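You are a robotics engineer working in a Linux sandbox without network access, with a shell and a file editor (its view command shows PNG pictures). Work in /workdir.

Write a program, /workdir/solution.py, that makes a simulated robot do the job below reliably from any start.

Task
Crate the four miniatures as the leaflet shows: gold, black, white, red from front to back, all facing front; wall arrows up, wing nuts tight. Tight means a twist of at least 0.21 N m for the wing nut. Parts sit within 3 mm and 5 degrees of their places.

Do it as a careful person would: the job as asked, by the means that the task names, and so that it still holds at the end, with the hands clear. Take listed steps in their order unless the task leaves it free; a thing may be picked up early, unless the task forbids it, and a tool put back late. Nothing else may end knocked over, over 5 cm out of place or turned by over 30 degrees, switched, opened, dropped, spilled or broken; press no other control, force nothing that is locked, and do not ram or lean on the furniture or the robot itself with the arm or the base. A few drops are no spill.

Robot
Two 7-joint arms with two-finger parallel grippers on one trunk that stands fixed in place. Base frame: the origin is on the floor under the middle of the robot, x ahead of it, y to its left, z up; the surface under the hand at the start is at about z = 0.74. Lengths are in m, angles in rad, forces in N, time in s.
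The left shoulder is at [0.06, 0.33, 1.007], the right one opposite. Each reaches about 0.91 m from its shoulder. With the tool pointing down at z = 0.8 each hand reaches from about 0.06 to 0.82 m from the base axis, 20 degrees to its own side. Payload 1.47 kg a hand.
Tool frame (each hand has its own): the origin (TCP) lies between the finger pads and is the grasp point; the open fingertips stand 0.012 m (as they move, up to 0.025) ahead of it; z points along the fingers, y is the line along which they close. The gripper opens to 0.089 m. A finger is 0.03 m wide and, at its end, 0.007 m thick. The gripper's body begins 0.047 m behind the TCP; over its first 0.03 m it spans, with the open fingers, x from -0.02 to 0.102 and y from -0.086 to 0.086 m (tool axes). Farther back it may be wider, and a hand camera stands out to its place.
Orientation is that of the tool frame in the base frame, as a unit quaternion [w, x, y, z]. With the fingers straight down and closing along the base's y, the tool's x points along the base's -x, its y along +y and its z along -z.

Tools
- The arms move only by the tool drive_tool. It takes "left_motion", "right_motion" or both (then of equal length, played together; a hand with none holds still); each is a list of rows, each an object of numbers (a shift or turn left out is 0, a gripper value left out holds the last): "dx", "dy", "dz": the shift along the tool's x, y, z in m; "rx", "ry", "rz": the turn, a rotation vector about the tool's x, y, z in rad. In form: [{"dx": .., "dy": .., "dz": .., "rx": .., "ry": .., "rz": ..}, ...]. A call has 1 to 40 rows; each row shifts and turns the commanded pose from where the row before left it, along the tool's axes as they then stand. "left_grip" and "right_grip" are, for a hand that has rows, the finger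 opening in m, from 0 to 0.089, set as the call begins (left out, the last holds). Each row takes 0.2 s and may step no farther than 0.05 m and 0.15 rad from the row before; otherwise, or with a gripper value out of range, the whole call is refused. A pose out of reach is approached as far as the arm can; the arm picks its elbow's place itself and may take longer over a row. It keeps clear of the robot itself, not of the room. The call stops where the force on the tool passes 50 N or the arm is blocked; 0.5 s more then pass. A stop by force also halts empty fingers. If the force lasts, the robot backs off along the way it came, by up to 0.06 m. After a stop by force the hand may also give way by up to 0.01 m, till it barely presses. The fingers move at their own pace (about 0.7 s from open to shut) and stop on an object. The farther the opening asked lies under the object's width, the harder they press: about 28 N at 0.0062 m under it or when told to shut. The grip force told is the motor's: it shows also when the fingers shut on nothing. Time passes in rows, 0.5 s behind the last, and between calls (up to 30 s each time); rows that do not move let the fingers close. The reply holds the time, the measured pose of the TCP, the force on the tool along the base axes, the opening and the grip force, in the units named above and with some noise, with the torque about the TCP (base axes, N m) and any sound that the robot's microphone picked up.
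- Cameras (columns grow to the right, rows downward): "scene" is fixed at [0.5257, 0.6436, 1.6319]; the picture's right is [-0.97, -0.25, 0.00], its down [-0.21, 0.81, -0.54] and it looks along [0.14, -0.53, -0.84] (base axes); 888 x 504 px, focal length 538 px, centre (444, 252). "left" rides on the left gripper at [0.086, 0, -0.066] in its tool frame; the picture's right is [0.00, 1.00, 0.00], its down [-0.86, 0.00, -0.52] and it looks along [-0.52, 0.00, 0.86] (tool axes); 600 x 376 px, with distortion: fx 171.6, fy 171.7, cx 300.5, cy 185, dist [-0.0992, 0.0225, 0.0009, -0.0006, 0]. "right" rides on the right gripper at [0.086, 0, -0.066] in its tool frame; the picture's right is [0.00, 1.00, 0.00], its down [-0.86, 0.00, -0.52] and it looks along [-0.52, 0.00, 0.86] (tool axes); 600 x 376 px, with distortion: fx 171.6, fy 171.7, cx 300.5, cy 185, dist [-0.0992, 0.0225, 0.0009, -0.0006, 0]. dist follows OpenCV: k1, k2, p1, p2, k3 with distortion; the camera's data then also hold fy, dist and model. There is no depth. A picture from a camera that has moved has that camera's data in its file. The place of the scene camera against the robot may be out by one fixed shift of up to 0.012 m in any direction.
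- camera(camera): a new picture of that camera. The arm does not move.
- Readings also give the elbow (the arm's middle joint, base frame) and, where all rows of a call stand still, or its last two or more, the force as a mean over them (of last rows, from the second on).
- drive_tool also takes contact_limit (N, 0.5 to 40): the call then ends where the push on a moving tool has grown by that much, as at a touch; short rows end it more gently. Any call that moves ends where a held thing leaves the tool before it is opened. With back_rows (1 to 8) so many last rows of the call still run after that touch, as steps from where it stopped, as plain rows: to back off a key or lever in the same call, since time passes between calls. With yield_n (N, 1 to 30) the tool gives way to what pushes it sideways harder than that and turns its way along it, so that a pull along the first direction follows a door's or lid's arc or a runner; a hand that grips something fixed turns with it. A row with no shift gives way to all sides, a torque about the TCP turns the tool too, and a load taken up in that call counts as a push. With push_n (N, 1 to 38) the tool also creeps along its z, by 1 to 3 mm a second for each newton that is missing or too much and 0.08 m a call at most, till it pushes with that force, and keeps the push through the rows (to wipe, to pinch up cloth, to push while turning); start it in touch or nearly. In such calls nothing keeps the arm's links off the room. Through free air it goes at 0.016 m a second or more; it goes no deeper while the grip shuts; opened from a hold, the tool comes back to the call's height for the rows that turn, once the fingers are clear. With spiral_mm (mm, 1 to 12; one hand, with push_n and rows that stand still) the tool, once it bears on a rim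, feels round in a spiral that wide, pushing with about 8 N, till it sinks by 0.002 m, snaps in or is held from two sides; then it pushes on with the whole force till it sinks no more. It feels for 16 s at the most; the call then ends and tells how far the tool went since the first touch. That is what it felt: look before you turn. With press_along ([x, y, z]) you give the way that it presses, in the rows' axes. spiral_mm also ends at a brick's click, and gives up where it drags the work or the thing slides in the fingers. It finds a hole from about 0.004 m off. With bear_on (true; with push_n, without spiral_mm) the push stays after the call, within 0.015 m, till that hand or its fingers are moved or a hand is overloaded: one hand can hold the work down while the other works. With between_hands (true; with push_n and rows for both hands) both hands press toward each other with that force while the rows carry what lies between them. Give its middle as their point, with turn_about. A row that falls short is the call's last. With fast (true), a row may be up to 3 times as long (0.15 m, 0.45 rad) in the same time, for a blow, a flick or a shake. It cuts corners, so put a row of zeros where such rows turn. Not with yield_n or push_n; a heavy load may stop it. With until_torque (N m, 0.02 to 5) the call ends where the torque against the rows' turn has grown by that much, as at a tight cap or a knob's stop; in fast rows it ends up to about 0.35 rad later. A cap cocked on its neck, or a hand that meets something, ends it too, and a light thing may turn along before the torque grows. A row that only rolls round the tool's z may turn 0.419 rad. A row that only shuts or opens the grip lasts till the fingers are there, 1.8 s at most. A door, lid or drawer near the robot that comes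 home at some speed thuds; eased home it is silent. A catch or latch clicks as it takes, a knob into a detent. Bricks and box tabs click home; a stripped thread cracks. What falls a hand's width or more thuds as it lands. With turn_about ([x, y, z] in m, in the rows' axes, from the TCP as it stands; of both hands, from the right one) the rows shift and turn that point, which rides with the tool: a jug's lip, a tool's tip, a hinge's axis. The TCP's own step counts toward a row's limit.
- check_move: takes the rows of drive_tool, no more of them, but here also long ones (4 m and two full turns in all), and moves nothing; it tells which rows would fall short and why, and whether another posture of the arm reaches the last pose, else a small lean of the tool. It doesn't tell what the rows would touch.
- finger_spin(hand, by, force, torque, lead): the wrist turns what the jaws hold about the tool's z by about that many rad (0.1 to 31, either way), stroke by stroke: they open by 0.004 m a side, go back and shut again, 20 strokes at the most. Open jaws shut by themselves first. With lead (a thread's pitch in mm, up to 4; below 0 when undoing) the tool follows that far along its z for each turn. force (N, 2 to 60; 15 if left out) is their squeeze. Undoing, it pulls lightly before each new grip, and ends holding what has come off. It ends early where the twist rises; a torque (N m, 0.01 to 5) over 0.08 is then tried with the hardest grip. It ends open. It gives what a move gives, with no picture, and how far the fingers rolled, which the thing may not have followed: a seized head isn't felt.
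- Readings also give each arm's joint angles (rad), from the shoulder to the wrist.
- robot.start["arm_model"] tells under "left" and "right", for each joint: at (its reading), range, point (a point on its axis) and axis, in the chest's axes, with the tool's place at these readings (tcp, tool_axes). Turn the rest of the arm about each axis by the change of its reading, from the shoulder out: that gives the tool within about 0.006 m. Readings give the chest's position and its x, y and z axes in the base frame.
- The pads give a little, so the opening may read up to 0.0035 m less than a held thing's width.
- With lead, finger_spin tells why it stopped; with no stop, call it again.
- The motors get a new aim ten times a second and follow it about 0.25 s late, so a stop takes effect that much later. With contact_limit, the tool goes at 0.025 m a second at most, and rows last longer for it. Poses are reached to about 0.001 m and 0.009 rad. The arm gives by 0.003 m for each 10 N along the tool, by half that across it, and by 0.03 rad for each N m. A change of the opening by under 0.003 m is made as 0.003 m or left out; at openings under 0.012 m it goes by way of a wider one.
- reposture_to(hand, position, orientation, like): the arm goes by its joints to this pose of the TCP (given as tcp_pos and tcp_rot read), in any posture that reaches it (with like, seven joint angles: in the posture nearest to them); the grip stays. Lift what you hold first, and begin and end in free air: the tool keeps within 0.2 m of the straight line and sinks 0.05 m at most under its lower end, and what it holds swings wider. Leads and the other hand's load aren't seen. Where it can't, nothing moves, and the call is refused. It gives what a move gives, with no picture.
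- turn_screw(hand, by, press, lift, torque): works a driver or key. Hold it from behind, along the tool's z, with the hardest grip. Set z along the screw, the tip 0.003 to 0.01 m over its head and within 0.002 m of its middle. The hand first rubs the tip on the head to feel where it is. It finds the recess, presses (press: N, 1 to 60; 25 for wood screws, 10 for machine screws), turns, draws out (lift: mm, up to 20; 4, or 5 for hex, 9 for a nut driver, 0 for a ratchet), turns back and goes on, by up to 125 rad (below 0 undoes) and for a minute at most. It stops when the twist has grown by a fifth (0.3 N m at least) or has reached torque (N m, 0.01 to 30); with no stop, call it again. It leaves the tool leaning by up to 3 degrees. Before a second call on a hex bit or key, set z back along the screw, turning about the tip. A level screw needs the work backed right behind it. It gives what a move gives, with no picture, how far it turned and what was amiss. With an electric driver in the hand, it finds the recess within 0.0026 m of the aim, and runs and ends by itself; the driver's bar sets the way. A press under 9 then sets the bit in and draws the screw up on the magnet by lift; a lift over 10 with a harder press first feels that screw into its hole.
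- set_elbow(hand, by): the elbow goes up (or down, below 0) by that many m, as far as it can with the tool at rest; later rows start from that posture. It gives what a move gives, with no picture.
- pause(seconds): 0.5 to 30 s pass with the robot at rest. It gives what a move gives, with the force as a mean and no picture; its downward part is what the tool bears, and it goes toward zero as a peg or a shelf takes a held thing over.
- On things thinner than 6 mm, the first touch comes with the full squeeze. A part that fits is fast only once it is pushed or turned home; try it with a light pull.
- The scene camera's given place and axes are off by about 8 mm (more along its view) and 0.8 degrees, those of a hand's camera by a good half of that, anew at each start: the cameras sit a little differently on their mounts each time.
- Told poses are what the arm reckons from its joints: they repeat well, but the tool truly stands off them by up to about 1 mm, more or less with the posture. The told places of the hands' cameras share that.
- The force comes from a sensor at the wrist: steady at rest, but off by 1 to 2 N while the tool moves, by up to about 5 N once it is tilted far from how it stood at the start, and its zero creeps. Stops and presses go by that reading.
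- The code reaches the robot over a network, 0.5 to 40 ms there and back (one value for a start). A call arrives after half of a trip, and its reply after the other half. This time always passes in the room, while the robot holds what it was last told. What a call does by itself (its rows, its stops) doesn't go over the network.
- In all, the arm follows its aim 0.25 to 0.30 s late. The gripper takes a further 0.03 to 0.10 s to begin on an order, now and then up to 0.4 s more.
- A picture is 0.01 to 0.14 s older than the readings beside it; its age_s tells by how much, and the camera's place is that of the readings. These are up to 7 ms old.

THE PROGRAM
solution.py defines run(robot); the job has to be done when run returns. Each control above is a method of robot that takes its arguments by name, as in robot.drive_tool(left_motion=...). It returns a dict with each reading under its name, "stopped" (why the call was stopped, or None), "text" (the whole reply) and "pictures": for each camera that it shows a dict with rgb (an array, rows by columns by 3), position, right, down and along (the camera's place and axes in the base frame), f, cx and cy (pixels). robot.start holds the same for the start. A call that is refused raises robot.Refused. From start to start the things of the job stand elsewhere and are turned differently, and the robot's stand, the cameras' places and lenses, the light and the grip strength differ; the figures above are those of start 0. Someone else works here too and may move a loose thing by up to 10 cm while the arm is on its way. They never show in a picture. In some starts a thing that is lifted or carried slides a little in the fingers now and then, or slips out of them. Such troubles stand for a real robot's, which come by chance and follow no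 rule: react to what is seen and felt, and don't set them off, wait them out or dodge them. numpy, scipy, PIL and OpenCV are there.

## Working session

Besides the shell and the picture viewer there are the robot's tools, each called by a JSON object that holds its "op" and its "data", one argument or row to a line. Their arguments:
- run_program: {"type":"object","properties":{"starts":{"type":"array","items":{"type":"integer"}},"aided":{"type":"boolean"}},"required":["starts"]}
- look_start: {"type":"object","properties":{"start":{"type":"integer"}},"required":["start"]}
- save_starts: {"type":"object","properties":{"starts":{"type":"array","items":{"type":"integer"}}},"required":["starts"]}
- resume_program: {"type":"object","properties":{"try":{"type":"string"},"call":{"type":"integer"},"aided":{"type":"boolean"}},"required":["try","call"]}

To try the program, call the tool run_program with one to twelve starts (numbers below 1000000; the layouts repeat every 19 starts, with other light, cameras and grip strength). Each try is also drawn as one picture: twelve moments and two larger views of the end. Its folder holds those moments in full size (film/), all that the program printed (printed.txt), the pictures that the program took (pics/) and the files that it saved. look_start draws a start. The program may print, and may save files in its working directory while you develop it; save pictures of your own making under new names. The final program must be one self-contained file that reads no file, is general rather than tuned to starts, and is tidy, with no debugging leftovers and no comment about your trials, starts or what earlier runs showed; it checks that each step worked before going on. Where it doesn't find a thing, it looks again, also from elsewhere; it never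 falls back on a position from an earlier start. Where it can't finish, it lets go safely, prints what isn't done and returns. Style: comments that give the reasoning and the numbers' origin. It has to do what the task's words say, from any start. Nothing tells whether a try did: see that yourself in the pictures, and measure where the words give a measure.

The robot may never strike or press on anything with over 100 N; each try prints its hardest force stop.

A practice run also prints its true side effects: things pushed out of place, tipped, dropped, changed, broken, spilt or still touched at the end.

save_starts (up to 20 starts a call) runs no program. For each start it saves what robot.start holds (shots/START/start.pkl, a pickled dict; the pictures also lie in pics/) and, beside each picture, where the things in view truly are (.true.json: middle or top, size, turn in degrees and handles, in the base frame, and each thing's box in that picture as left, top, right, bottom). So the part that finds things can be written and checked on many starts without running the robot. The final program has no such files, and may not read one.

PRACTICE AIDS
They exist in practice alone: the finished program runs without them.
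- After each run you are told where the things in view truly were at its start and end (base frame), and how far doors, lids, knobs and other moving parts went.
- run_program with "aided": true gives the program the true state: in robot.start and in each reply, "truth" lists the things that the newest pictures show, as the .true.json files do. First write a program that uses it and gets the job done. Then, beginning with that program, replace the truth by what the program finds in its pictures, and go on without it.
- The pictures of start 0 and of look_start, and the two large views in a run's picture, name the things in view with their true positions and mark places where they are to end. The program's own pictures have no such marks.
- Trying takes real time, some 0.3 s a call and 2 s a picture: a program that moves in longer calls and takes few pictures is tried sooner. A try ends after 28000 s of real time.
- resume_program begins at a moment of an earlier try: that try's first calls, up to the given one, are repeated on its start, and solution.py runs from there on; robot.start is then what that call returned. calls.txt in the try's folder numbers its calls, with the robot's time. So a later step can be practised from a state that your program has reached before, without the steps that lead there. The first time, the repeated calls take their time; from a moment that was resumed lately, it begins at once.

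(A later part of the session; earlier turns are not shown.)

{"op": "run_program", "data": {
  "starts": [39,40,42,43,44,45,47,48,49,51,52,53]
}}

```text
start 39: the program ran to its end; ended at 1177 s after 715 calls; force stops 0; side effects: none; picture: runs/022_start39/film.png
truly, at the start (base frame, m): gold framed miniature middle [0.567, 0.27, 0.794], turned -90.0 degrees; crate wall middle [0.647, 0.435, 0.805], turned -90.0 degrees; black framed miniature middle [0.407, 0.27, 0.794], turned -90.0 degrees; crate wall middle [0.567, 0.435, 0.805], turned -90.0 degrees; white framed miniature middle [0.647, 0.27, 0.794], turned -90.0 degrees; crate wall middle [0.487, 0.435, 0.805], turned -90.0 degrees; red framed miniature middle [0.487, 0.27, 0.794], turned -90.0 degrees; crate wall middle [0.407, 0.435, 0.805], turned -90.0 degrees; black foam comb middle [0.442, -0.05, 0.762], turned -90.0 degrees; blue foam comb middle [0.607, -0.05, 0.761], turned -90.0 degrees; lid batten middle [0.449, 0.085, 0.755], turned 0.0 degrees; black foam comb middle [0.344, -0.225, 0.753], turned -1.0 degrees; blue foam comb middle [0.607, -0.108, 0.761], turned -90.0 degrees; lid batten middle [0.397, 0.085, 0.755], turned 0.0 degrees; crate lid middle [0.656, -0.276, 0.763], turned -94.0 degrees; wing nut middle [0.512, -0.158, 0.756], turned 74.0 degrees
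truly, at the end (base frame, m): crate wall middle [0.564, 0.163, 0.827], turned -180.0 degrees; crate wall middle [0.564, 0.01, 0.827], turned -180.0 degrees; crate wall middle [0.487, 0.087, 0.827], turned -90.0 degrees; lid batten middle [0.565, 0.006, 0.895], turned -89.0 degrees; lid batten middle [0.563, 0.167, 0.895], turned 90.0 degrees; crate lid middle [0.565, 0.087, 0.897], turned -89.0 degrees; wing nut middle [0.513, -0.156, 0.755], turned 74.0 degrees; wing nut middle [0.443, -0.214, 0.755], turned 72.0 degrees; wing nut middle [0.5, -0.27, 0.755], turned 71.0 degrees; wing nut middle [0.449, -0.135, 0.758], turned 91.0 degrees; crating job board middle [0.527, 0.085, 0.754], turned -90.0 degrees; crate base middle [0.564, 0.087, 0.831], turned -90.0 degrees
Stopped, as the nut is not where it should be.  Not done: 4 x nut

start 40: the program ran to its end; ended at 1257 s after 771 calls; force stops 0; side effects: none; picture: runs/022_start40/film.png
truly, at the start (base frame, m): gold framed miniature middle [0.517, 0.17, 0.794], turned -90.0 degrees; crate wall middle [0.597, 0.335, 0.805], turned -90.0 degrees; black framed miniature middle [0.357, 0.17, 0.794], turned -90.0 degrees; crate wall middle [0.517, 0.335, 0.805], turned -90.0 degrees; white framed miniature middle [0.597, 0.17, 0.794], turned -90.0 degrees; crate wall middle [0.437, 0.335, 0.805], turned -90.0 degrees; red framed miniature middle [0.437, 0.17, 0.794], turned -90.0 degrees; crate wall middle [0.357, 0.335, 0.805], turned -90.0 degrees; black foam comb middle [0.392, -0.15, 0.762], turned -90.0 degrees; blue foam comb middle [0.557, -0.15, 0.761], turned -90.0 degrees; lid batten middle [0.399, -0.015, 0.755], turned 0.0 degrees; black foam comb middle [0.295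, -0.313, 0.753], turned 2.0 degrees; blue foam comb middle [0.537, -0.228, 0.761], turned -81.0 degrees; lid batten middle [0.319, 0.022, 0.755], turned 6.0 degrees; crate lid middle [0.613, -0.395, 0.763], turned 41.0 degrees; wing nut middle [0.425, -0.5, 0.747], turned 120.0 degrees
truly, at the end (base frame, m): crate wall middle [0.535, 0.061, 0.827], turned -180.0 degrees; crate wall middle [0.535, -0.091, 0.827], turned 180.0 degrees; crate wall middle [0.458, -0.015, 0.827], turned -90.0 degrees; lid batten middle [0.534, -0.095, 0.895], turned -90.0 degrees; lid batten middle [0.535, 0.066, 0.895], turned -90.0 degrees; crate lid middle [0.535, -0.015, 0.897], turned 90.0 degrees; wing nut middle [0.497, -0.234, 0.758], turned 46.0 degrees; wing nut middle [0.437, -0.262, 0.755], turned -99.0 degrees; wing nut middle [0.39, -0.432, 0.755], turned -106.0 degrees; wing nut middle [0.392, -0.334, 0.755], turned -151.0 degrees
Stopped, as the nut is not where it should be.  Not done: 4 x nut

start 42: the program ran to its end; ended at 297 s after 163 calls; force stops 0; side effects: none; picture: runs/022_start42/film.png
truly, at the start (base frame, m): gold framed miniature middle [0.567, 0.27, 0.794], turned -90.0 degrees; crate wall middle [0.647, 0.435, 0.805], turned -90.0 degrees; black framed miniature middle [0.407, 0.27, 0.794], turned -90.0 degrees; crate wall middle [0.567, 0.435, 0.805], turned -90.0 degrees; white framed miniature middle [0.647, 0.27, 0.794], turned -90.0 degrees; crate wall middle [0.487, 0.435, 0.805], turned -90.0 degrees; red framed miniature middle [0.487, 0.27, 0.794], turned -90.0 degrees; crate wall middle [0.407, 0.435, 0.805], turned -90.0 degrees; black foam comb middle [0.442, -0.05, 0.762], turned -90.0 degrees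; blue foam comb middle [0.607, -0.05, 0.761], turned -90.0 degrees; lid batten middle [0.449, 0.085, 0.755], turned 0.0 degrees; black foam comb middle [0.375, -0.251, 0.762], turned -27.0 degrees; blue foam comb middle [0.607, -0.108, 0.761], turned -90.0 degrees; lid batten middle [0.397, 0.085, 0.755], turned 0.0 degrees; crate lid middle [0.645, -0.261, 0.763], turned 12.0 degrees; wing nut middle [0.51, -0.165, 0.755], turned -161.0 degrees
truly, at the end (base frame, m): gold framed miniature middle [0.567, 0.27, 0.794], turned -90.0 degrees; crate wall middle [0.647, 0.435, 0.805], turned -90.0 degrees; black framed miniature middle [0.602, 0.085, 0.826], turned -90.0 degrees; crate wall middle [0.567, 0.435, 0.805], turned -90.0 degrees; white framed miniature middle [0.647, 0.27, 0.794], turned -90.0 degrees; crate wall middle [0.487, 0.435, 0.805], turned -90.0 degrees; red framed miniature middle [0.634, 0.085, 0.826], turned -90.0 degrees; crate wall middle [0.407, 0.435, 0.805], turned -90.0 degrees; black foam comb middle [0.585, 0.125, 0.784], turned -90.0 degrees; blue foam comb middle [0.607, -0.05, 0.761], turned -90.0 degrees; lid batten middle [0.386, -0.114, 0.755], turned 0.0 degrees; black foam comb middle [0.586, 0.046, 0.784], turned -90.0 degrees; blue foam comb middle [0.607, -0.108, 0.761], turned -90.0 degrees; lid batten middle [0.397, 0.085, 0.755], turned 0.0 degrees; crate lid middle [0.645, -0.261, 0.763], turned 12.0 degrees; wing nut middle [0.51, -0.165, 0.755], turned -161.0 degrees
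Stopped, as no miniature is left to be found.  Not done: 2 x miniature, 2 x blue comb, 4 x wall, 1 x lid, 2 x batten, 4 x nut

start 43: the program ran to its end; ended at 823 s after 579 calls; force stops 39, the hardest at 63 N; side effects: none; picture: runs/022_start43/film.png
truly, at the start (base frame, m): gold framed miniature middle [0.467, 0.27, 0.794], turned -90.0 degrees; crate wall middle [0.547, 0.435, 0.805], turned -90.0 degrees; black framed miniature middle [0.307, 0.27, 0.794], turned -90.0 degrees; crate wall middle [0.467, 0.435, 0.805], turned -90.0 degrees; white framed miniature middle [0.547, 0.27, 0.794], turned -90.0 degrees; crate wall middle [0.387, 0.435, 0.805], turned -90.0 degrees; red framed miniature middle [0.387, 0.27, 0.794], turned -90.0 degrees; crate wall middle [0.307, 0.435, 0.805], turned -90.0 degrees; black foam comb middle [0.356, 0.002, 0.762], turned 11.0 degrees; blue foam comb middle [0.507, -0.05, 0.761], turned -90.0 degrees; lid batten middle [0.344, 0.193, 0.755], turned -2.0 degrees; black foam comb middle [0.245, -0.308, 0.759], turned 165.0 degrees; blue foam comb middle [0.583, -0.114, 0.761], turned -113.0 degrees; lid batten middle [0.297, 0.085, 0.755], turned 0.0 degrees; crate lid middle [0.48, -0.302, 0.763], turned 125.0 degrees; wing nut middle [0.327, -0.17, 0.758], turned 0.0 degrees
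truly, at the end (base frame, m): gold framed miniature middle [0.467, 0.27, 0.794], turned -90.0 degrees; crate wall middle [0.547, 0.435, 0.805], turned -90.0 degrees; black framed miniature middle [0.502, 0.079, 0.825], turned -90.0 degrees; crate wall middle [0.467, 0.435, 0.805], turned -90.0 degrees; white framed miniature middle [0.547, 0.275, 0.794], turned -90.0 degrees; crate wall middle [0.387, 0.435, 0.805], turned -90.0 degrees; red framed miniature middle [0.534, 0.092, 0.824], turned -90.0 degrees; crate wall middle [0.307, 0.435, 0.805], turned -90.0 degrees; black foam comb middle [0.47, -0.079, 0.781], turned 111.0 degrees; blue foam comb middle [0.507, -0.051, 0.761], turned -91.0 degrees; lid batten middle [0.344, 0.193, 0.755], turned -2.0 degrees; black foam comb middle [0.486, 0.046, 0.784], turned -90.0 degrees; blue foam comb middle [0.583, -0.114, 0.761], turned -113.0 degrees; lid batten middle [0.297, 0.085, 0.755], turned 0.0 degrees; crate lid middle [0.48, -0.302, 0.763], turned 125.0 degrees; wing nut middle [0.327, -0.17, 0.758], turned 0.0 degrees
Stopped, as the miniature doesn't go in.  Not done: 3 x miniature, 2 x blue comb, 4 x wall, 1 x lid, 2 x batten, 4 x nut

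start 44: the program ran to its end; ended at 309 s after 180 calls; force stops 0; side effects: none; picture: runs/022_start44/film.png
truly, at the start (base frame, m): gold framed miniature middle [0.517, 0.27, 0.794], turned -90.0 degrees; crate wall middle [0.597, 0.435, 0.805], turned -90.0 degrees; black framed miniature middle [0.357, 0.27, 0.794], turned -90.0 degrees; crate wall middle [0.517, 0.435, 0.805], turned -90.0 degrees; white framed miniature middle [0.597, 0.27, 0.794], turned -90.0 degrees; crate wall middle [0.437, 0.435, 0.805], turned -90.0 degrees; red framed miniature middle [0.437, 0.27, 0.794], turned -90.0 degrees; crate wall middle [0.357, 0.435, 0.805], turned -90.0 degrees; black foam comb middle [0.392, -0.05, 0.762], turned -90.0 degrees; blue foam comb middle [0.557, -0.05, 0.761], turned -90.0 degrees; lid batten middle [0.399, 0.085, 0.755], turned 0.0 degrees; black foam comb middle [0.305, -0.177, 0.76], turned 12.0 degrees; blue foam comb middle [0.606, -0.146, 0.761], turned 81.0 degrees; lid batten middle [0.347, 0.085, 0.755], turned 0.0 degrees; crate lid middle [0.53, -0.335, 0.763], turned 105.0 degrees; wing nut middle [0.374, -0.283, 0.756], turned 78.0 degrees
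truly, at the end (base frame, m): gold framed miniature middle [0.517, 0.27, 0.794], turned -90.0 degrees; crate wall middle [0.597, 0.435, 0.805], turned -90.0 degrees; black framed miniature middle [0.552, 0.086, 0.826], turned -90.0 degrees; crate wall middle [0.517, 0.435, 0.805], turned -90.0 degrees; white framed miniature middle [0.597, 0.27, 0.794], turned -90.0 degrees; crate wall middle [0.437, 0.435, 0.805], turned -90.0 degrees; red framed miniature middle [0.583, 0.086, 0.826], turned -90.0 degrees; crate wall middle [0.357, 0.435, 0.805], turned -90.0 degrees; black foam comb middle [0.535, 0.125, 0.784], turned -90.0 degrees; blue foam comb middle [0.557, -0.05, 0.761], turned -90.0 degrees; lid batten middle [0.438, -0.095, 0.755], turned -90.0 degrees; black foam comb middle [0.535, 0.045, 0.784], turned 90.0 degrees; blue foam comb middle [0.606, -0.146, 0.761], turned 81.0 degrees; lid batten middle [0.347, 0.085, 0.755], turned 0.0 degrees; crate lid middle [0.53, -0.335, 0.763], turned 105.0 degrees; wing nut middle [0.375, -0.281, 0.755], turned 78.0 degrees
Stopped, as no miniature is left to be found.  Not done: 2 x miniature, 2 x blue comb, 4 x wall, 1 x lid, 2 x batten, 4 x nut

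start 45: the program ran to its end; ended at 1144 s after 696 calls; force stops 0; side effects: none; picture: runs/022_start45/film.png
truly, at the start (base frame, m): gold framed miniature middle [0.617, 0.22, 0.794], turned -90.0 degrees; crate wall middle [0.697, 0.385, 0.805], turned -90.0 degrees; black framed miniature middle [0.457, 0.22, 0.794], turned -90.0 degrees; crate wall middle [0.617, 0.385, 0.805], turned -90.0 degrees; white framed miniature middle [0.697, 0.22, 0.794], turned -90.0 degrees; crate wall middle [0.537, 0.385, 0.805], turned -90.0 degrees; red framed miniature middle [0.537, 0.22, 0.794], turned -90.0 degrees; crate wall middle [0.457, 0.385, 0.805], turned -90.0 degrees; black foam comb middle [0.492, -0.1, 0.762], turned -90.0 degrees; blue foam comb middle [0.657, -0.1, 0.761], turned -90.0 degrees; lid batten middle [0.499, 0.035, 0.755], turned 0.0 degrees; black foam comb middle [0.492, -0.158, 0.762], turned -90.0 degrees; blue foam comb middle [0.657, -0.158, 0.761], turned -90.0 degrees; lid batten middle [0.447, 0.035, 0.755], turned 0.0 degrees; crate lid middle [0.716, -0.33, 0.763], turned 103.0 degrees; wing nut middle [0.583, -0.402, 0.748], turned -106.0 degrees
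truly, at the end (base frame, m): crate wall middle [0.586, 0.112, 0.827], turned -180.0 degrees; crate wall middle [0.587, -0.04, 0.827], turned -180.0 degrees; crate wall middle [0.51, 0.036, 0.827], turned -90.0 degrees; lid batten middle [0.587, -0.044, 0.895], turned -89.0 degrees; lid batten middle [0.586, 0.116, 0.895], turned 90.0 degrees; crate lid middle [0.587, 0.036, 0.897], turned 91.0 degrees; wing nut middle [0.583, -0.403, 0.747], turned -107.0 degrees; wing nut middle [0.52, -0.26, 0.755], turned -34.0 degrees; wing nut middle [0.477, -0.321, 0.758], turned 0.0 degrees; wing nut middle [0.488, -0.406, 0.747], turned -19.0 degrees
Stopped, as the nut is not where it should be.  Not done: 4 x nut

start 47: the program ran to its end; ended at 1416 s after 833 calls; force stops 0; side effects: none; picture: runs/022_start47/film.png
truly, at the start (base frame, m): gold framed miniature middle [0.667, 0.27, 0.794], turned -90.0 degrees; crate wall middle [0.747, 0.435, 0.805], turned -90.0 degrees; black framed miniature middle [0.507, 0.27, 0.794], turned -90.0 degrees; crate wall middle [0.667, 0.435, 0.805], turned -90.0 degrees; white framed miniature middle [0.747, 0.27, 0.794], turned -90.0 degrees; crate wall middle [0.587, 0.435, 0.805], turned -90.0 degrees; red framed miniature middle [0.587, 0.27, 0.794], turned -90.0 degrees; crate wall middle [0.507, 0.435, 0.805], turned -90.0 degrees; black foam comb middle [0.542, -0.05, 0.762], turned -90.0 degrees; blue foam comb middle [0.707, -0.05, 0.761], turned -90.0 degrees; lid batten middle [0.54, 0.101, 0.755], turned 166.0 degrees; black foam comb middle [0.542, -0.108, 0.762], turned -90.0 degrees; blue foam comb middle [0.501, -0.321, 0.761], turned 17.0 degrees; lid batten middle [0.475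, 0.075, 0.755], turned -1.0 degrees; crate lid middle [0.782, -0.266, 0.763], turned -149.0 degrees; wing nut middle [0.575, -0.176, 0.756], turned 94.0 degrees
truly, at the end (base frame, m): crate wall middle [0.575, 0.157, 0.827], turned 180.0 degrees; crate wall middle [0.574, 0.004, 0.827], turned 180.0 degrees; crate wall middle [0.499, 0.082, 0.827], turned -90.0 degrees; lid batten middle [0.575, 0.162, 0.895], turned 90.0 degrees; lid batten middle [0.575, 0.001, 0.895], turned 90.0 degrees; crate lid middle [0.575, 0.081, 0.897], turned -90.0 degrees; wing nut middle [0.586, -0.187, 0.755], turned 78.0 degrees; wing nut middle [0.601, -0.365, 0.747], turned -102.0 degrees; wing nut middle [0.494, 0.001, 0.91], turned 55.0 degrees; wing nut middle [0.595, -0.265, 0.755], turned -65.0 degrees; crate base middle [0.575, 0.081, 0.831], turned -90.0 degrees
Stopped, as the nut is not where it should be.  Not done: 3 x nut

start 48: the program ran to its end; ended at 911 s after 556 calls; force stops 0; side effects: crate batten1 is still touched; picture: runs/022_start48/film.png
truly, at the start (base frame, m): gold framed miniature middle [0.517, 0.22, 0.794], turned -90.0 degrees; crate wall middle [0.597, 0.385, 0.805], turned -90.0 degrees; black framed miniature middle [0.357, 0.22, 0.794], turned -90.0 degrees; crate wall middle [0.517, 0.385, 0.805], turned -90.0 degrees; white framed miniature middle [0.597, 0.22, 0.794], turned -90.0 degrees; crate wall middle [0.437, 0.385, 0.805], turned -90.0 degrees; red framed miniature middle [0.437, 0.22, 0.794], turned -90.0 degrees; crate wall middle [0.357, 0.385, 0.805], turned -90.0 degrees; black foam comb middle [0.392, -0.1, 0.762], turned -90.0 degrees; blue foam comb middle [0.557, -0.1, 0.761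], turned -90.0 degrees; lid batten middle [0.399, 0.035, 0.755], turned 0.0 degrees; black foam comb middle [0.392, -0.158, 0.762], turned -90.0 degrees; blue foam comb middle [0.557, -0.158, 0.761], turned -90.0 degrees; lid batten middle [0.304, 0.111, 0.752], turned 173.0 degrees; crate lid middle [0.518, -0.389, 0.763], turned -100.0 degrees; wing nut middle [0.488, -0.223, 0.756], turned 170.0 degrees
truly, at the end (base frame, m): crate wall middle [0.535, 0.112, 0.827], turned 180.0 degrees; crate wall middle [0.535, -0.041, 0.827], turned -180.0 degrees; crate wall middle [0.459, 0.035, 0.827], turned -90.0 degrees; lid batten middle [0.535, 0.117, 0.895], turned 90.0 degrees; lid batten middle [0.38, -0.359, 1.045], turned 109.0 degrees; crate lid middle [0.536, 0.035, 0.897], turned -90.0 degrees; wing nut middle [0.49, -0.224, 0.755], turned 170.0 degrees; wing nut middle [0.457, -0.258, 0.755], turned 4.0 degrees; wing nut middle [0.564, -0.221, 0.755], turned 162.0 degrees; wing nut middle [0.614, -0.236, 0.755], turned -24.0 degrees
Stopped, as no batten is left to be found.  Not done: 1 x batten, 4 x nut

start 49: the program ran to its end; ended at 810 s after 470 calls; force stops 0; side effects: none; picture: runs/022_start49/film.png
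truly, at the start (base frame, m): gold framed miniature middle [0.567, 0.27, 0.794], turned -90.0 degrees; crate wall middle [0.647, 0.435, 0.805], turned -90.0 degrees; black framed miniature middle [0.407, 0.27, 0.794], turned -90.0 degrees; crate wall middle [0.567, 0.435, 0.805], turned -90.0 degrees; white framed miniature middle [0.647, 0.27, 0.794], turned -90.0 degrees; crate wall middle [0.487, 0.435, 0.805], turned -90.0 degrees; red framed miniature middle [0.487, 0.27, 0.794], turned -90.0 degrees; crate wall middle [0.407, 0.435, 0.805], turned -90.0 degrees; black foam comb middle [0.442, -0.05, 0.762], turned -90.0 degrees; blue foam comb middle [0.638, -0.051, 0.761], turned 84.0 degrees; lid batten middle [0.449, 0.085, 0.755], turned 0.0 degrees; black foam comb middle [0.595, -0.104, 0.762], turned -92.0 degrees; blue foam comb middle [0.386, -0.216, 0.761], turned 20.0 degrees; lid batten middle [0.397, 0.085, 0.755], turned 0.0 degrees; crate lid middle [0.63, -0.319, 0.763], turned -78.0 degrees; wing nut middle [0.613, -0.185, 0.756], turned -103.0 degrees
truly, at the end (base frame, m): crate wall middle [0.565, 0.162, 0.827], turned -180.0 degrees; crate wall middle [0.565, 0.008, 0.827], turned 180.0 degrees; crate wall middle [0.488, 0.085, 0.827], turned -90.0 degrees; lid batten middle [0.466, -0.085, 0.755], turned -90.0 degrees; lid batten middle [0.397, 0.085, 0.755], turned 0.0 degrees; crate lid middle [0.566, 0.086, 0.897], turned -90.0 degrees; wing nut middle [0.613, -0.183, 0.755], turned -103.0 degrees; wing nut middle [0.469, -0.229, 0.755], turned 40.0 degrees; wing nut middle [0.484, -0.289, 0.755], turned 140.0 degrees; wing nut middle [0.456, -0.368, 0.747], turned -51.0 degrees; crating job board middle [0.527, 0.085, 0.754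], turned -90.0 degrees; crate base middle [0.565, 0.085, 0.831], turned -90.0 degrees
Stopped, as no batten can be brought to its place.  Not done: 2 x batten, 4 x nut

start 51: the program ran to its end; ended at 220 s after 118 calls; force stops 0; side effects: none; picture: runs/022_start51/film.png
truly, at the start (base frame, m): gold framed miniature middle [0.517, 0.27, 0.794], turned -90.0 degrees; crate wall middle [0.597, 0.435, 0.805], turned -90.0 degrees; black framed miniature middle [0.357, 0.27, 0.794], turned -90.0 degrees; crate wall middle [0.517, 0.435, 0.805], turned -90.0 degrees; white framed miniature middle [0.597, 0.27, 0.794], turned -90.0 degrees; crate wall middle [0.437, 0.435, 0.805], turned -90.0 degrees; red framed miniature middle [0.437, 0.27, 0.794], turned -90.0 degrees; crate wall middle [0.357, 0.435, 0.805], turned -90.0 degrees; black foam comb middle [0.392, -0.05, 0.762], turned -90.0 degrees; blue foam comb middle [0.557, -0.05, 0.761], turned -90.0 degrees; lid batten middle [0.399, 0.085, 0.755], turned 0.0 degrees; black foam comb middle [0.345, -0.11, 0.762], turned 89.0 degrees; blue foam comb middle [0.557, -0.108, 0.761], turned -90.0 degrees; lid batten middle [0.314, 0.068, 0.755], turned -159.0 degrees; crate lid middle [0.623, -0.267, 0.763], turned 1.0 degrees; wing nut middle [0.391, -0.357, 0.746], turned 48.0 degrees
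truly, at the end (base frame, m): gold framed miniature middle [0.517, 0.27, 0.794], turned -90.0 degrees; crate wall middle [0.597, 0.435, 0.805], turned -90.0 degrees; black framed miniature middle [0.357, 0.27, 0.794], turned -90.0 degrees; crate wall middle [0.517, 0.435, 0.805], turned -90.0 degrees; white framed miniature middle [0.597, 0.27, 0.794], turned -90.0 degrees; crate wall middle [0.437, 0.435, 0.805], turned -90.0 degrees; red framed miniature middle [0.437, 0.27, 0.794], turned -90.0 degrees; crate wall middle [0.357, 0.435, 0.805], turned -90.0 degrees; black foam comb middle [0.536, 0.125, 0.784], turned -90.0 degrees; blue foam comb middle [0.557, -0.05, 0.761], turned -90.0 degrees; lid batten middle [0.377, -0.125, 0.755], turned 0.0 degrees; black foam comb middle [0.536, 0.045, 0.784], turned 90.0 degrees; blue foam comb middle [0.557, -0.108, 0.761], turned -90.0 degrees; lid batten middle [0.314, 0.068, 0.755], turned -159.0 degrees; crate lid middle [0.623, -0.267, 0.763], turned 1.0 degrees; wing nut middle [0.391, -0.357, 0.746], turned 48.0 degrees
Stopped, as no miniature is left to be found.  Not done: 4 x miniature, 2 x blue comb, 4 x wall, 1 x lid, 2 x batten, 4 x nut

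start 52: the program ran to its end; ended at 1247 s after 787 calls; force stops 0; side effects: none; picture: runs/022_start52/film.png
truly, at the start (base frame, m): gold framed miniature middle [0.567, 0.22, 0.794], turned -90.0 degrees; crate wall middle [0.647, 0.385, 0.805], turned -90.0 degrees; black framed miniature middle [0.407, 0.22, 0.794], turned -90.0 degrees; crate wall middle [0.567, 0.385, 0.805], turned -90.0 degrees; white framed miniature middle [0.647, 0.22, 0.794], turned -90.0 degrees; crate wall middle [0.487, 0.385, 0.805], turned -90.0 degrees; red framed miniature middle [0.487, 0.22, 0.794], turned -90.0 degrees; crate wall middle [0.407, 0.385, 0.805], turned -90.0 degrees; black foam comb middle [0.442, -0.1, 0.762], turned -90.0 degrees; blue foam comb middle [0.607, -0.1, 0.761], turned -90.0 degrees; lid batten middle [0.449, 0.035, 0.755], turned 0.0 degrees; black foam comb middle [0.442, -0.158, 0.762], turned -90.0 degrees; blue foam comb middle [0.607, -0.158, 0.761], turned -90.0 degrees; lid batten middle [0.397, 0.035, 0.755], turned 0.0 degrees; crate lid middle [0.662, -0.337, 0.763], turned 118.0 degrees; wing nut middle [0.484, -0.305, 0.755], turned -56.0 degrees
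truly, at the end (base frame, m): crate wall middle [0.583, 0.112, 0.827], turned -180.0 degrees; crate wall middle [0.584, -0.041, 0.827], turned -180.0 degrees; crate wall middle [0.508, 0.035, 0.827], turned -90.0 degrees; lid batten middle [0.584, 0.116, 0.895], turned 91.0 degrees; lid batten middle [0.389, 0.035, 0.758], turned 3.0 degrees; crate lid middle [0.585, 0.035, 0.897], turned 90.0 degrees; wing nut middle [0.484, -0.305, 0.755], turned -56.0 degrees; wing nut middle [0.446, -0.218, 0.755], turned -143.0 degrees; wing nut middle [0.494, -0.204, 0.755], turned 178.0 degrees; wing nut middle [0.51, -0.25, 0.755], turned 44.0 degrees
Stopped, as no batten can be brought to its place.  Not done: 1 x batten, 4 x nut

start 53: the program ran to its end; ended at 157 s after 89 calls; force stops 0; side effects: none; picture: runs/022_start53/film.png
truly, at the start (base frame, m): gold framed miniature middle [0.567, 0.27, 0.794], turned -90.0 degrees; crate wall middle [0.647, 0.435, 0.805], turned -90.0 degrees; black framed miniature middle [0.407, 0.27, 0.794], turned -90.0 degrees; crate wall middle [0.567, 0.435, 0.805], turned -90.0 degrees; white framed miniature middle [0.647, 0.27, 0.794], turned -90.0 degrees; crate wall middle [0.487, 0.435, 0.805], turned -90.0 degrees; red framed miniature middle [0.487, 0.27, 0.794], turned -90.0 degrees; crate wall middle [0.407, 0.435, 0.805], turned -90.0 degrees; black foam comb middle [0.442, -0.05, 0.762], turned -90.0 degrees; blue foam comb middle [0.656, -0.059, 0.761], turned -93.0 degrees; lid batten middle [0.471, 0.097, 0.755], turned 179.0 degrees; black foam comb middle [0.331, -0.143, 0.753], turned 8.0 degrees; blue foam comb middle [0.607, -0.108, 0.761], turned -90.0 degrees; lid batten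 middle [0.397, 0.085, 0.755], turned 0.0 degrees; crate lid middle [0.637, -0.244, 0.763], turned 16.0 degrees; wing nut middle [0.441, -0.199, 0.756], turned -151.0 degrees
truly, at the end (base frame, m): gold framed miniature middle [0.567, 0.27, 0.794], turned -90.0 degrees; crate wall middle [0.647, 0.435, 0.805], turned -90.0 degrees; black framed miniature middle [0.407, 0.27, 0.794], turned -90.0 degrees; crate wall middle [0.567, 0.435, 0.805], turned -90.0 degrees; white framed miniature middle [0.647, 0.27, 0.794], turned -90.0 degrees; crate wall middle [0.487, 0.435, 0.805], turned -90.0 degrees; red framed miniature middle [0.487, 0.27, 0.794], turned -90.0 degrees; crate wall middle [0.407, 0.435, 0.805], turned -90.0 degrees; black foam comb middle [0.585, 0.125, 0.784], turned -90.0 degrees; blue foam comb middle [0.656, -0.059, 0.761], turned -93.0 degrees; lid batten middle [0.471, 0.097, 0.755], turned 179.0 degrees; black foam comb middle [0.454, 0.034, 0.782], turned -88.0 degrees; blue foam comb middle [0.607, -0.108, 0.761], turned -90.0 degrees; lid batten middle [0.397, 0.085, 0.755], turned 0.0 degrees; crate lid middle [0.637, -0.244, 0.763], turned 16.0 degrees; wing nut middle [0.443, -0.198, 0.755], turned -151.0 degrees
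Stopped, as no black comb is left to be found.  Not done: 1 x black comb, 4 x miniature, 2 x blue comb, 4 x wall, 1 x lid, 2 x batten, 4 x nut
```

```bash
cd /workdir; for n in 42 44 51; do echo == $n; grep -n "miniature\|wall\|calibrated\|refined" runs/022_start$n/log.txt | head -11 | cut -c1-170 | grep -v " wall "; done; for n in 39 40 45 47; do echo == $n; grep -A9 -m1 "closer" runs/022_start$n/log.txt | cut -c1-190; done
```

```text
== 42
2:  34.4 cpu  5.5 calibrated [0.61 0.75 0.64 0.64 0.67 0.63 0.69 0.65 0.67 0.63 0.59 0.69] [array([ 0.1 , -0.76,  6.08, -3.99, -7.97,  6.82]), array([ 0.19, -6.85, -1.07,
3:  47.1 cpu  5.8 miniature white 0.8
4:  47.1 cpu  5.9 miniature red 0.74
5:  47.1 cpu  6.0 miniature gold 0.67
6:  47.1 cpu  6.0 miniature white 0.73
12:  47.1 cpu 18.5 refined [array([-0.23, -0.89,  6.2 , -5.19, -6.69,  4.07]), array([ 0.17, -6.39, -1.15,  5.17,  1.3 ,  7.14])]
56: 189.4 cpu 23.5 MOVE miniature red left cost 0.0 lean 0 open 0.027 0.027 11 9 from [487.74 270.02 793.57]
== 44
2:  34.0 cpu  5.6 calibrated [0.77 0.78 0.67 0.62 0.63 0.6  0.66 0.6  0.68 0.67 0.63 0.7 ] [array([ 1.01, -0.35,  1.98,  5.23, -3.9 , -6.66]), array([-1.83,  1.4 , -5.95,
3:  46.6 cpu  6.0 miniature white 0.81
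4:  46.6 cpu  6.1 miniature red 0.75
5:  46.6 cpu  6.2 miniature gold 0.68
6:  46.6 cpu  6.2 miniature white 0.74
12:  46.6 cpu 19.9 refined [array([ 1.08, -0.38,  2.  ,  4.69, -4.21, -7.28]), array([-1.84,  1.5 , -5.88, -4.67,  6.12,  1.57])]
60: 207.0 cpu 25.9 MOVE miniature red left cost 0.0 lean 0 open 0.027 0.027 11 9 from [437.09 270.46 792.9 ]
== 51
2:  35.7 cpu  5.6 calibrated [0.75 0.8  0.65 0.64 0.66 0.65 0.62 0.64 0.66 0.65 0.63 0.69] [array([ 5.18, -4.42,  5.04,  5.35, -4.79,  1.03]), array([-1.42, -6.11,  0.75,
3:  49.0 cpu  5.9 miniature black 0.84
4:  49.0 cpu  6.0 miniature red 0.73
5:  49.0 cpu  6.1 miniature gold 0.71
6:  49.0 cpu  6.2 miniature white 0.65
12:  49.0 cpu 18.6 refined [array([ 5.22, -4.49,  5.11,  5.35, -4.66,  1.17]), array([-1.34, -6.1 ,  0.76,  7.3 ,  1.97, -6.13])]
56: 190.4 cpu 23.6 MOVE miniature red left cost 0.0 lean 0 open 0.027 0.027 11 9 from [436.87 268.95 792.79]
== 39
 923.1 cpu 51.3    closer 0.50 [ 490.35 -376.29  744.56] -> [ 490.3  -377.66  744.51] x [ 0.24 -0.97 -0.02] z [-0.97 -0.24 -0.01] [134, 135, 136]
 935.2 cpu 51.6    closer 0.58 [ 512.8  -157.52  753.38] -> [ 512.53 -155.98  752.18] x [ 0.27  0.95 -0.13] z [ 0.95 -0.29 -0.11] [137, 138, 139]
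 947.1 cpu 52.0    closer 0.53 [ 498.99 -272.02  752.85] -> [ 499.85 -269.74  752.71] x [ 0.36  0.92 -0.12] z [ 0.92 -0.37 -0.08] [140, 141, 142]
 959.0 cpu 52.4    closer 0.46 [ 441.95 -215.87  753.03] -> [ 442.91 -214.09  752.45] x [ 0.29  0.95 -0.06] z [ 0.95 -0.3  -0.08] [143, 144, 145]
 959.0 cpu 53.2 ASIDE nut True right cost 6.0 from [ 490.3  -377.66  744.03] to [ 447.41 -134.53  750.82]
 966.1 cpu 53.3    confirm 0.56 174 [ -0.83   2.48   0.51 104.18  56.36  19.56] views [146]
 972.2 cpu 53.3    ground [-0.04  0.13 -0.17] [-1.1  0.2 -0.5]
 973.3 cpu 53.3    down [-0.73  0.11 -0.59  4.31  3.56 -1.69] [-0.8  0.4 -1.2] None q3 -0.04
 974.5 cpu 53.3    shut 31.9 [-0.8  0.3 -1. ] 24.4
 989.1 cpu 53.3    stop [ 0.43 -0.3  -0.35] [ 0.  -0.1  0.7]
== 40
 873.4 cpu 50.3    closer 0.60 [ 425.75 -500.19  746.03] -> [ 425.74 -500.58  746.46] x [-0.48  0.88  0.03] z [ 0.86  0.48 -0.17] [130, 131, 132]
 886.0 cpu 50.7    closer 0.54 [ 436.96 -264.12  753.8 ] -> [ 436.91 -261.67  754.54] x [-0.2  -0.96  0.21] z [-0.98  0.2  -0.02] [133, 134, 135]
 898.7 cpu 51.2    closer 0.56 [ 390.4  -335.02  753.7 ] -> [ 392.11 -332.79  754.76] x [-0.88 -0.44  0.16] z [-0.44  0.9   0.05] [136, 137, 138]
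 911.5 cpu 51.6    closer 0.47 [ 388.25 -435.82  753.87] -> [ 389.92 -432.4   754.69] x [-0.26 -0.94  0.2 ] z [-0.96  0.27 -0.01] [139, 140, 141]
 911.5 cpu 52.7 ASIDE nut True right cost 6.0 from [ 425.74 -500.58  745.82] to [ 497.49 -234.61  752.23]
 917.4 cpu 52.8    confirm 0.66 95 [-0.26  1.89  0.14 43.32  1.94  2.42] views [142]
 923.8 cpu 52.8    down [-1.57  0.09  0.9   0.21 -1.    1.38] [-0.1 -0.2  2. ] None q3 -0.01
 925.2 cpu 52.8    shut 32.0 [2.2 0.4 3.8] 28.0
 943.2 cpu 52.8    stop [-0.07  0.52 -1.71] [0.4 0.5 0.1]
 943.2 cpu 52.8    lowered [-0.07  0.52 -1.71] [0.4 0.5 0.1] q3 -0.04
== 45
 946.5 cpu 52.6    closer 0.62 [ 489.36 -405.6   744.7 ] -> [ 488.65 -406.24  744.57] x [ 0.95 -0.32  0.  ] z [-0.32 -0.95 -0.03] [138, 139, 140]
 959.0 cpu 53.0    closer 0.55 [ 519.61 -258.62  753.24] -> [ 521.15 -260.23  753.35] x [ 0.81 -0.54 -0.24] z [-0.56 -0.83 -0.04] [141, 142, 143]
 971.2 cpu 53.4    closer 0.56 [ 478.1  -319.83  755.33] -> [ 477.88 -319.83  755.88] x [ 1.  0. -0.] z [ 0.   -0.01  1.  ] [144, 145, 146]
 971.2 cpu 53.4 MOVE nut None right cost 0.0 lean 0 open 0.017 0.017 5 5 from [ 477.88 -319.83  755.41]
 976.8 cpu 53.5    confirm 0.80 152 [-1.51 -0.07 -0.05 -0.65 -0.1  -0.61] views [147]
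 982.7 cpu 53.5    down [-0.18  0.5   0.39 -3.05  0.31  4.29] [-0.1  0.1 -0.3] None q3 0.01
 983.6 cpu 53.5    shut 13.5 [-0.3  0.1 -0.1] 27.7
 986.9 cpu 53.5 TROUBLE the nut is not where it should be [None, None] [0.0189, 0.0165]
 994.9 cpu 55.3 missing {'nut': 0}
 994.9 cpu 55.3 SOUGHT nut [ 476.36 -319.9   755.41] [array([ 488.65, -406.24,  744.12]), array([ 521.15, -260.23,  753.26]), array([ 587.09, -396.68,  753.07]), array([ 478.  , -319.96,  75
== 47
 976.4 cpu 52.3    closer 0.52 [ 636.19 -371.37  745.97] -> [ 636.83 -372.38  746.13] x [0.01 1.   0.  ] z [ 1.   -0.01 -0.04] [137, 138, 139]
 986.0 cpu 52.7    closer 0.46 [ 599.73 -364.1   746.04] -> [ 600.26 -364.96  744.43] x [-0.18 -0.98 -0.01] z [-0.98  0.18  0.01] [140, 141, 142]
 998.6 cpu 53.1    closer 0.56 [ 575.51 -177.11  754.18] -> [ 573.96 -174.37  753.66] x [-0.04  1.   -0.06] z [ 0.99  0.03 -0.12] [143, 144, 145]
1010.1 cpu 53.5    closer 0.39 [ 562.14 -250.76  754.55] -> [ 562.84 -252.53  754.44] x [ 0.61 -0.77 -0.15] z [-0.78 -0.62 -0.  ] [146, 147, 148]
1010.1 cpu 54.7 ASIDE nut True right cost 10.0 from [ 636.83 -372.38  745.87] to [ 486.6  -134.85  752.33]
1016.9 cpu 54.7    confirm 0.59 178 [  0.8   -1.48  -2.19  92.69 -11.88  -6.1 ] views [149]
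1023.0 cpu 54.7    ground [ 0.34  0.07 -0.47] [0.3 0.2 1.4]
1024.2 cpu 54.7    down [ 0.34 -0.08 -0.63 -2.95  2.03 -4.74] [0.4 0.1 1. ] None q3 -0.00
1025.1 cpu 54.7    shut 32.0 [0.2 0.3 1.2] 23.0
1041.3 cpu 54.8    lowered [-0.42  0.45 -2.92] [-0.2  0.1  0.1] q3 -0.02
```

```bash
cd /workdir && for n in 39 40 45 47; do echo == $n; awk '/closer/{f=1} f' runs/022_start$n/log.txt | grep -v "stroke\|down \|lowered\|open \|missing\|  stop\|  crate\|closer" | sed 's/cpu *[0-9.]*//; s/array//g' | cut -c1-135 | head -26; done
```

```text
== 39
 959.0  ASIDE nut True right cost 6.0 from [ 490.3  -377.66  744.03] to [ 447.41 -134.53  750.82]
 966.1     confirm 0.56 174 [ -0.83   2.48   0.51 104.18  56.36  19.56] views [146]
 972.2     ground [-0.04  0.13 -0.17] [-1.1  0.2 -0.5]
 974.5     shut 31.9 [-0.8  0.3 -1. ] 24.4
1010.8     confirm 0.78 150 [-1.33 -0.21 -0.09 -0.13  0.06 -2.45] views [150]
1017.6     shut 13.6 [-0.7  0.3 -0.9] 23.8
1021.8  TROUBLE the nut is not where it should be [None, None] [0.0319, 0.0165]
1031.2  SOUGHT nut [ 445.52 -135.08  755.32] [([ 512.53, -155.98,  753.22]), ([ 499.85, -269.74,  753.12]), ([ 442.91, -214.09,  753.06
1048.7     confirm 0.81 136 [-0.99 -0.28 -0.13  0.04  0.06 -0.91] views [157]
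1055.5     shut 13.6 [-0.9  0.3 -1. ] 23.7
1059.7  TROUBLE the nut is not where it should be [None, None] [0.0319, 0.0168]
1069.1  SOUGHT nut [ 446.53 -134.87  755.32] [([ 512.53, -155.98,  753.22]), ([ 499.85, -269.74,  753.12]), ([ 442.91, -214.09,  753.06
1086.7     confirm 0.81 150 [-0.98  0.05 -0.08 -0.09  0.07  4.21] views [164]
1093.5     shut 13.6 [-0.9  0.6 -1.4] 23.6
1097.7  TROUBLE the nut is not where it should be [None, None] [0.0319, 0.0165]
1107.1  SOUGHT nut [ 446.89 -134.84  755.32] [([ 512.53, -155.98,  753.22]), ([ 499.85, -269.74,  753.12]), ([ 442.91, -214.09,  753.06
1124.9     confirm 0.82 136 [-1.04 -0.34 -0.14 -0.4   0.08  2.89] views [171]
1131.7     shut 13.6 [-1.   0.5 -1.1] 24.0
1135.9  TROUBLE the nut is not where it should be [None, None] [0.0319, 0.0168]
1145.3  SOUGHT nut [ 447.77 -134.97  755.32] [([ 512.53, -155.98,  753.22]), ([ 499.85, -269.74,  753.12]), ([ 442.91, -214.09,  753.06
1163.0     confirm 0.78 150 [-1.24  0.09 -0.1   0.42  0.05 -7.32] views [178]
1169.8     shut 13.6 [-1.1  0.6 -1.1] 23.9
1174.0  TROUBLE the nut is not where it should be [None, None] [0.0319, 0.0165]
1176.6  SAVE end
== 40
 911.5  ASIDE nut True right cost 6.0 from [ 425.74 -500.58  745.82] to [ 497.49 -234.61  752.23]
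 917.4     confirm 0.66 95 [-0.26  1.89  0.14 43.32  1.94  2.42] views [142]
 925.2     shut 32.0 [2.2 0.4 3.8] 28.0
 966.9     confirm 0.72 151 [-0.67 -0.09 -0.02  0.15 -0.08 17.07] views [146]
 974.2     shut 13.7 [ 0.6 -0.4  0. ] 28.2
 978.2  TROUBLE the nut is not where it should be [None, None] [0.0187, 0.016]
 986.9  SOUGHT nut [ 495.81 -233.99  756.73] [([ 436.91, -261.67,  754.58]), ([ 392.11, -332.79,  754.67]), ([ 389.92, -432.4 ,  754.77
1003.6     confirm 0.72 153 [-0.67 -0.08 -0.05 -0.15  0.02  6.29] views [153]
1010.6     shut 13.7 [ 0.5 -0.1 -0.4] 27.9
1014.0  TROUBLE the nut is not where it should be [None, None] [0.0187, 0.0164]
1022.7  SOUGHT nut [ 496.13 -234.35  756.73] [([ 436.91, -261.67,  754.58]), ([ 392.11, -332.79,  754.67]), ([ 389.92, -432.4 ,  754.77
1040.5     confirm 0.70 151 [-0.99  0.07 -0.13 -0.41 -0.11 20.62] views [160]
1047.7     shut 2.9 [0.3 0.3 4.1] 24.8
1175.3  TROUBLE the nut doesn't go in [None, None] [0.0187, 0.0029]
1205.0     confirm 0.70 151 [-0.75  0.05 -0.09 -0.12 -0.1   4.09] views [179]
1211.9     shut 13.7 [ 0.7  0.1 -0.8] 28.2
1216.4  TROUBLE the nut is not where it should be [None, None] [0.0187, 0.0164]
1225.2  SOUGHT nut [ 495.9  -233.63  756.73] [([ 436.91, -261.67,  754.58]), ([ 392.11, -332.79,  754.67]), ([ 389.92, -432.4 ,  754.77
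1243.2     confirm 0.68 150 [-0.8  -0.08  0.01 -0.22 -0.05 -8.22] views [186]
1250.2     shut 13.7 [ 1.   0.  -1.1] 27.9
1254.8  TROUBLE the nut is not where it should be [None, None] [0.0187, 0.0164]
1257.1  SAVE end
== 45
 976.8     confirm 0.80 152 [-1.51 -0.07 -0.05 -0.65 -0.1  -0.61] views [147]
 983.6     shut 13.5 [-0.3  0.1 -0.1] 27.7
 986.9  TROUBLE the nut is not where it should be [None, None] [0.0189, 0.0165]
 994.9  SOUGHT nut [ 476.36 -319.9   755.41] [([ 488.65, -406.24,  744.12]), ([ 521.15, -260.23,  753.26]), ([ 587.09, -396.68,  753.07
1023.0     confirm 0.76 152 [-1.51  0.27 -0.09 -0.05 -0.09 -2.01] views [157]
1029.6     shut 13.5 [-0.3 -0.1  0. ] 27.8
1032.9  TROUBLE the nut is not where it should be [None, None] [0.0189, 0.0165]
1040.7  SOUGHT nut [ 476.65 -320.07  755.41] [([ 488.65, -406.24,  744.12]), ([ 521.15, -260.23,  753.26]), ([ 584.9 , -403.26,  744.09
1059.1     confirm 0.77 152 [ -1.54   0.01  -0.06  -0.23  -0.03 -10.98] views [164]
1065.9     shut 13.5 [ 0.3  0.  -0.4] 28.0
1069.2  TROUBLE the nut is not where it should be [None, None] [0.0189, 0.0165]
1077.0  SOUGHT nut [ 476.23 -320.4   755.41] [([ 488.65, -406.24,  744.12]), ([ 521.15, -260.23,  753.26]), ([ 584.9 , -403.26,  744.09
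1095.4     confirm 0.78 151 [-1.6  -0.09 -0.07  0.62 -0.07  9.72] views [171]
1102.3     shut 13.5 [-0.4 -0.3 -0.6] 27.7
1105.5  TROUBLE the nut is not where it should be [None, None] [0.0189, 0.0165]
1113.3  SOUGHT nut [ 476.15 -320.53  755.41] [([ 488.65, -406.24,  744.12]), ([ 521.15, -260.23,  753.26]), ([ 584.9 , -403.26,  744.09
1131.5     confirm 0.74 151 [-1.34  0.09 -0.11  1.07 -0.09 21.12] views [178]
1138.4     shut 13.5 [-0.2  0.1 -0.2] 28.0
1141.7  TROUBLE the nut is not where it should be [None, None] [0.0189, 0.0165]
1143.9  SAVE end
== 47
1010.1  ASIDE nut True right cost 10.0 from [ 636.83 -372.38  745.87] to [ 486.6  -134.85  752.33]
1016.9     confirm 0.59 178 [  0.8   -1.48  -2.19  92.69 -11.88  -6.1 ] views [149]
1023.0     ground [ 0.34  0.07 -0.47] [0.3 0.2 1.4]
1025.1     shut 32.0 [0.2 0.3 1.2] 23.0
1064.7     confirm 0.73 151 [-0.12 -0.04  0.03 -0.52  0.06  2.15] views [153]
1071.3     shut 2.9 [0.1 0.4 5.7] 20.2
1090.2     feel (0, 0)
1094.5     started [494.11   1.38 940.21] [ 0.1 -0.4  4.2] [-0.08  0.04  0.05] 0.0032 None
1234.6     torque 0.36 idle 0.01 steps 16 roll 0.049 [-0.1  0.8  1.1] 0.0137
1238.6     TIGHT after 5.68 turns
1240.1  SAVE step15
1240.1  ASIDE nut True right cost 6.7 from [ 573.96 -174.37  754.67] to [ 486.6  -134.85  752.33]
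1246.4     confirm 0.50 174 [ -0.08  -0.03   1.45   1.1  -13.94  -0.07] views [157]
1253.8     shut 15.2 [3.  4.3 5.5] 22.3
1257.5  TROUBLE the nut is not where it should be [None, None] [0.032, 0.0456]
1266.3  SOUGHT nut [ 575.42 -174.53  754.67] [([ 600.26, -364.95,  745.86]), ([ 562.84, -252.53,  754.75]), ([ 583.84, -178.71,  754.64
1278.5  ASIDE nut True right cost 6.0 from [ 562.84 -252.53  754.75] to [ 486.6  -134.85  752.33]
1285.4     confirm 0.44 181 [  0.93  -0.04   1.35   0.91 -81.56  -0.03] views [164]
1291.5     ground [-0.04 -0.25 -2.18] [-1.4 -1.4  2.7]
1293.8     shut 0.0 [-2.3 -1.4  3.6] 17.0
1296.9  TROUBLE the nut is not where it should be [None, None] [0.032, 0.046]
1306.2  SOUGHT nut [ 561.93 -253.5   754.75] [([ 600.26, -364.95,  745.86]), ([ 583.4 , -178.61,  754.67]), ([ 579.14, -258.76,  754.96
1317.6  ASIDE nut True right cost 6.7 from [ 583.4  -178.61  754.67] to [ 486.6  -134.85  752.33]
1324.7     confirm 0.53 174 [-0.1   0.07  1.53  0.23 13.63  0.02] views [171]
1332.1     shut 11.2 [-0.3  4.3  6.3] 22.8
1335.6  TROUBLE the nut is not where it should be [None, None] [0.032, 0.046]
```

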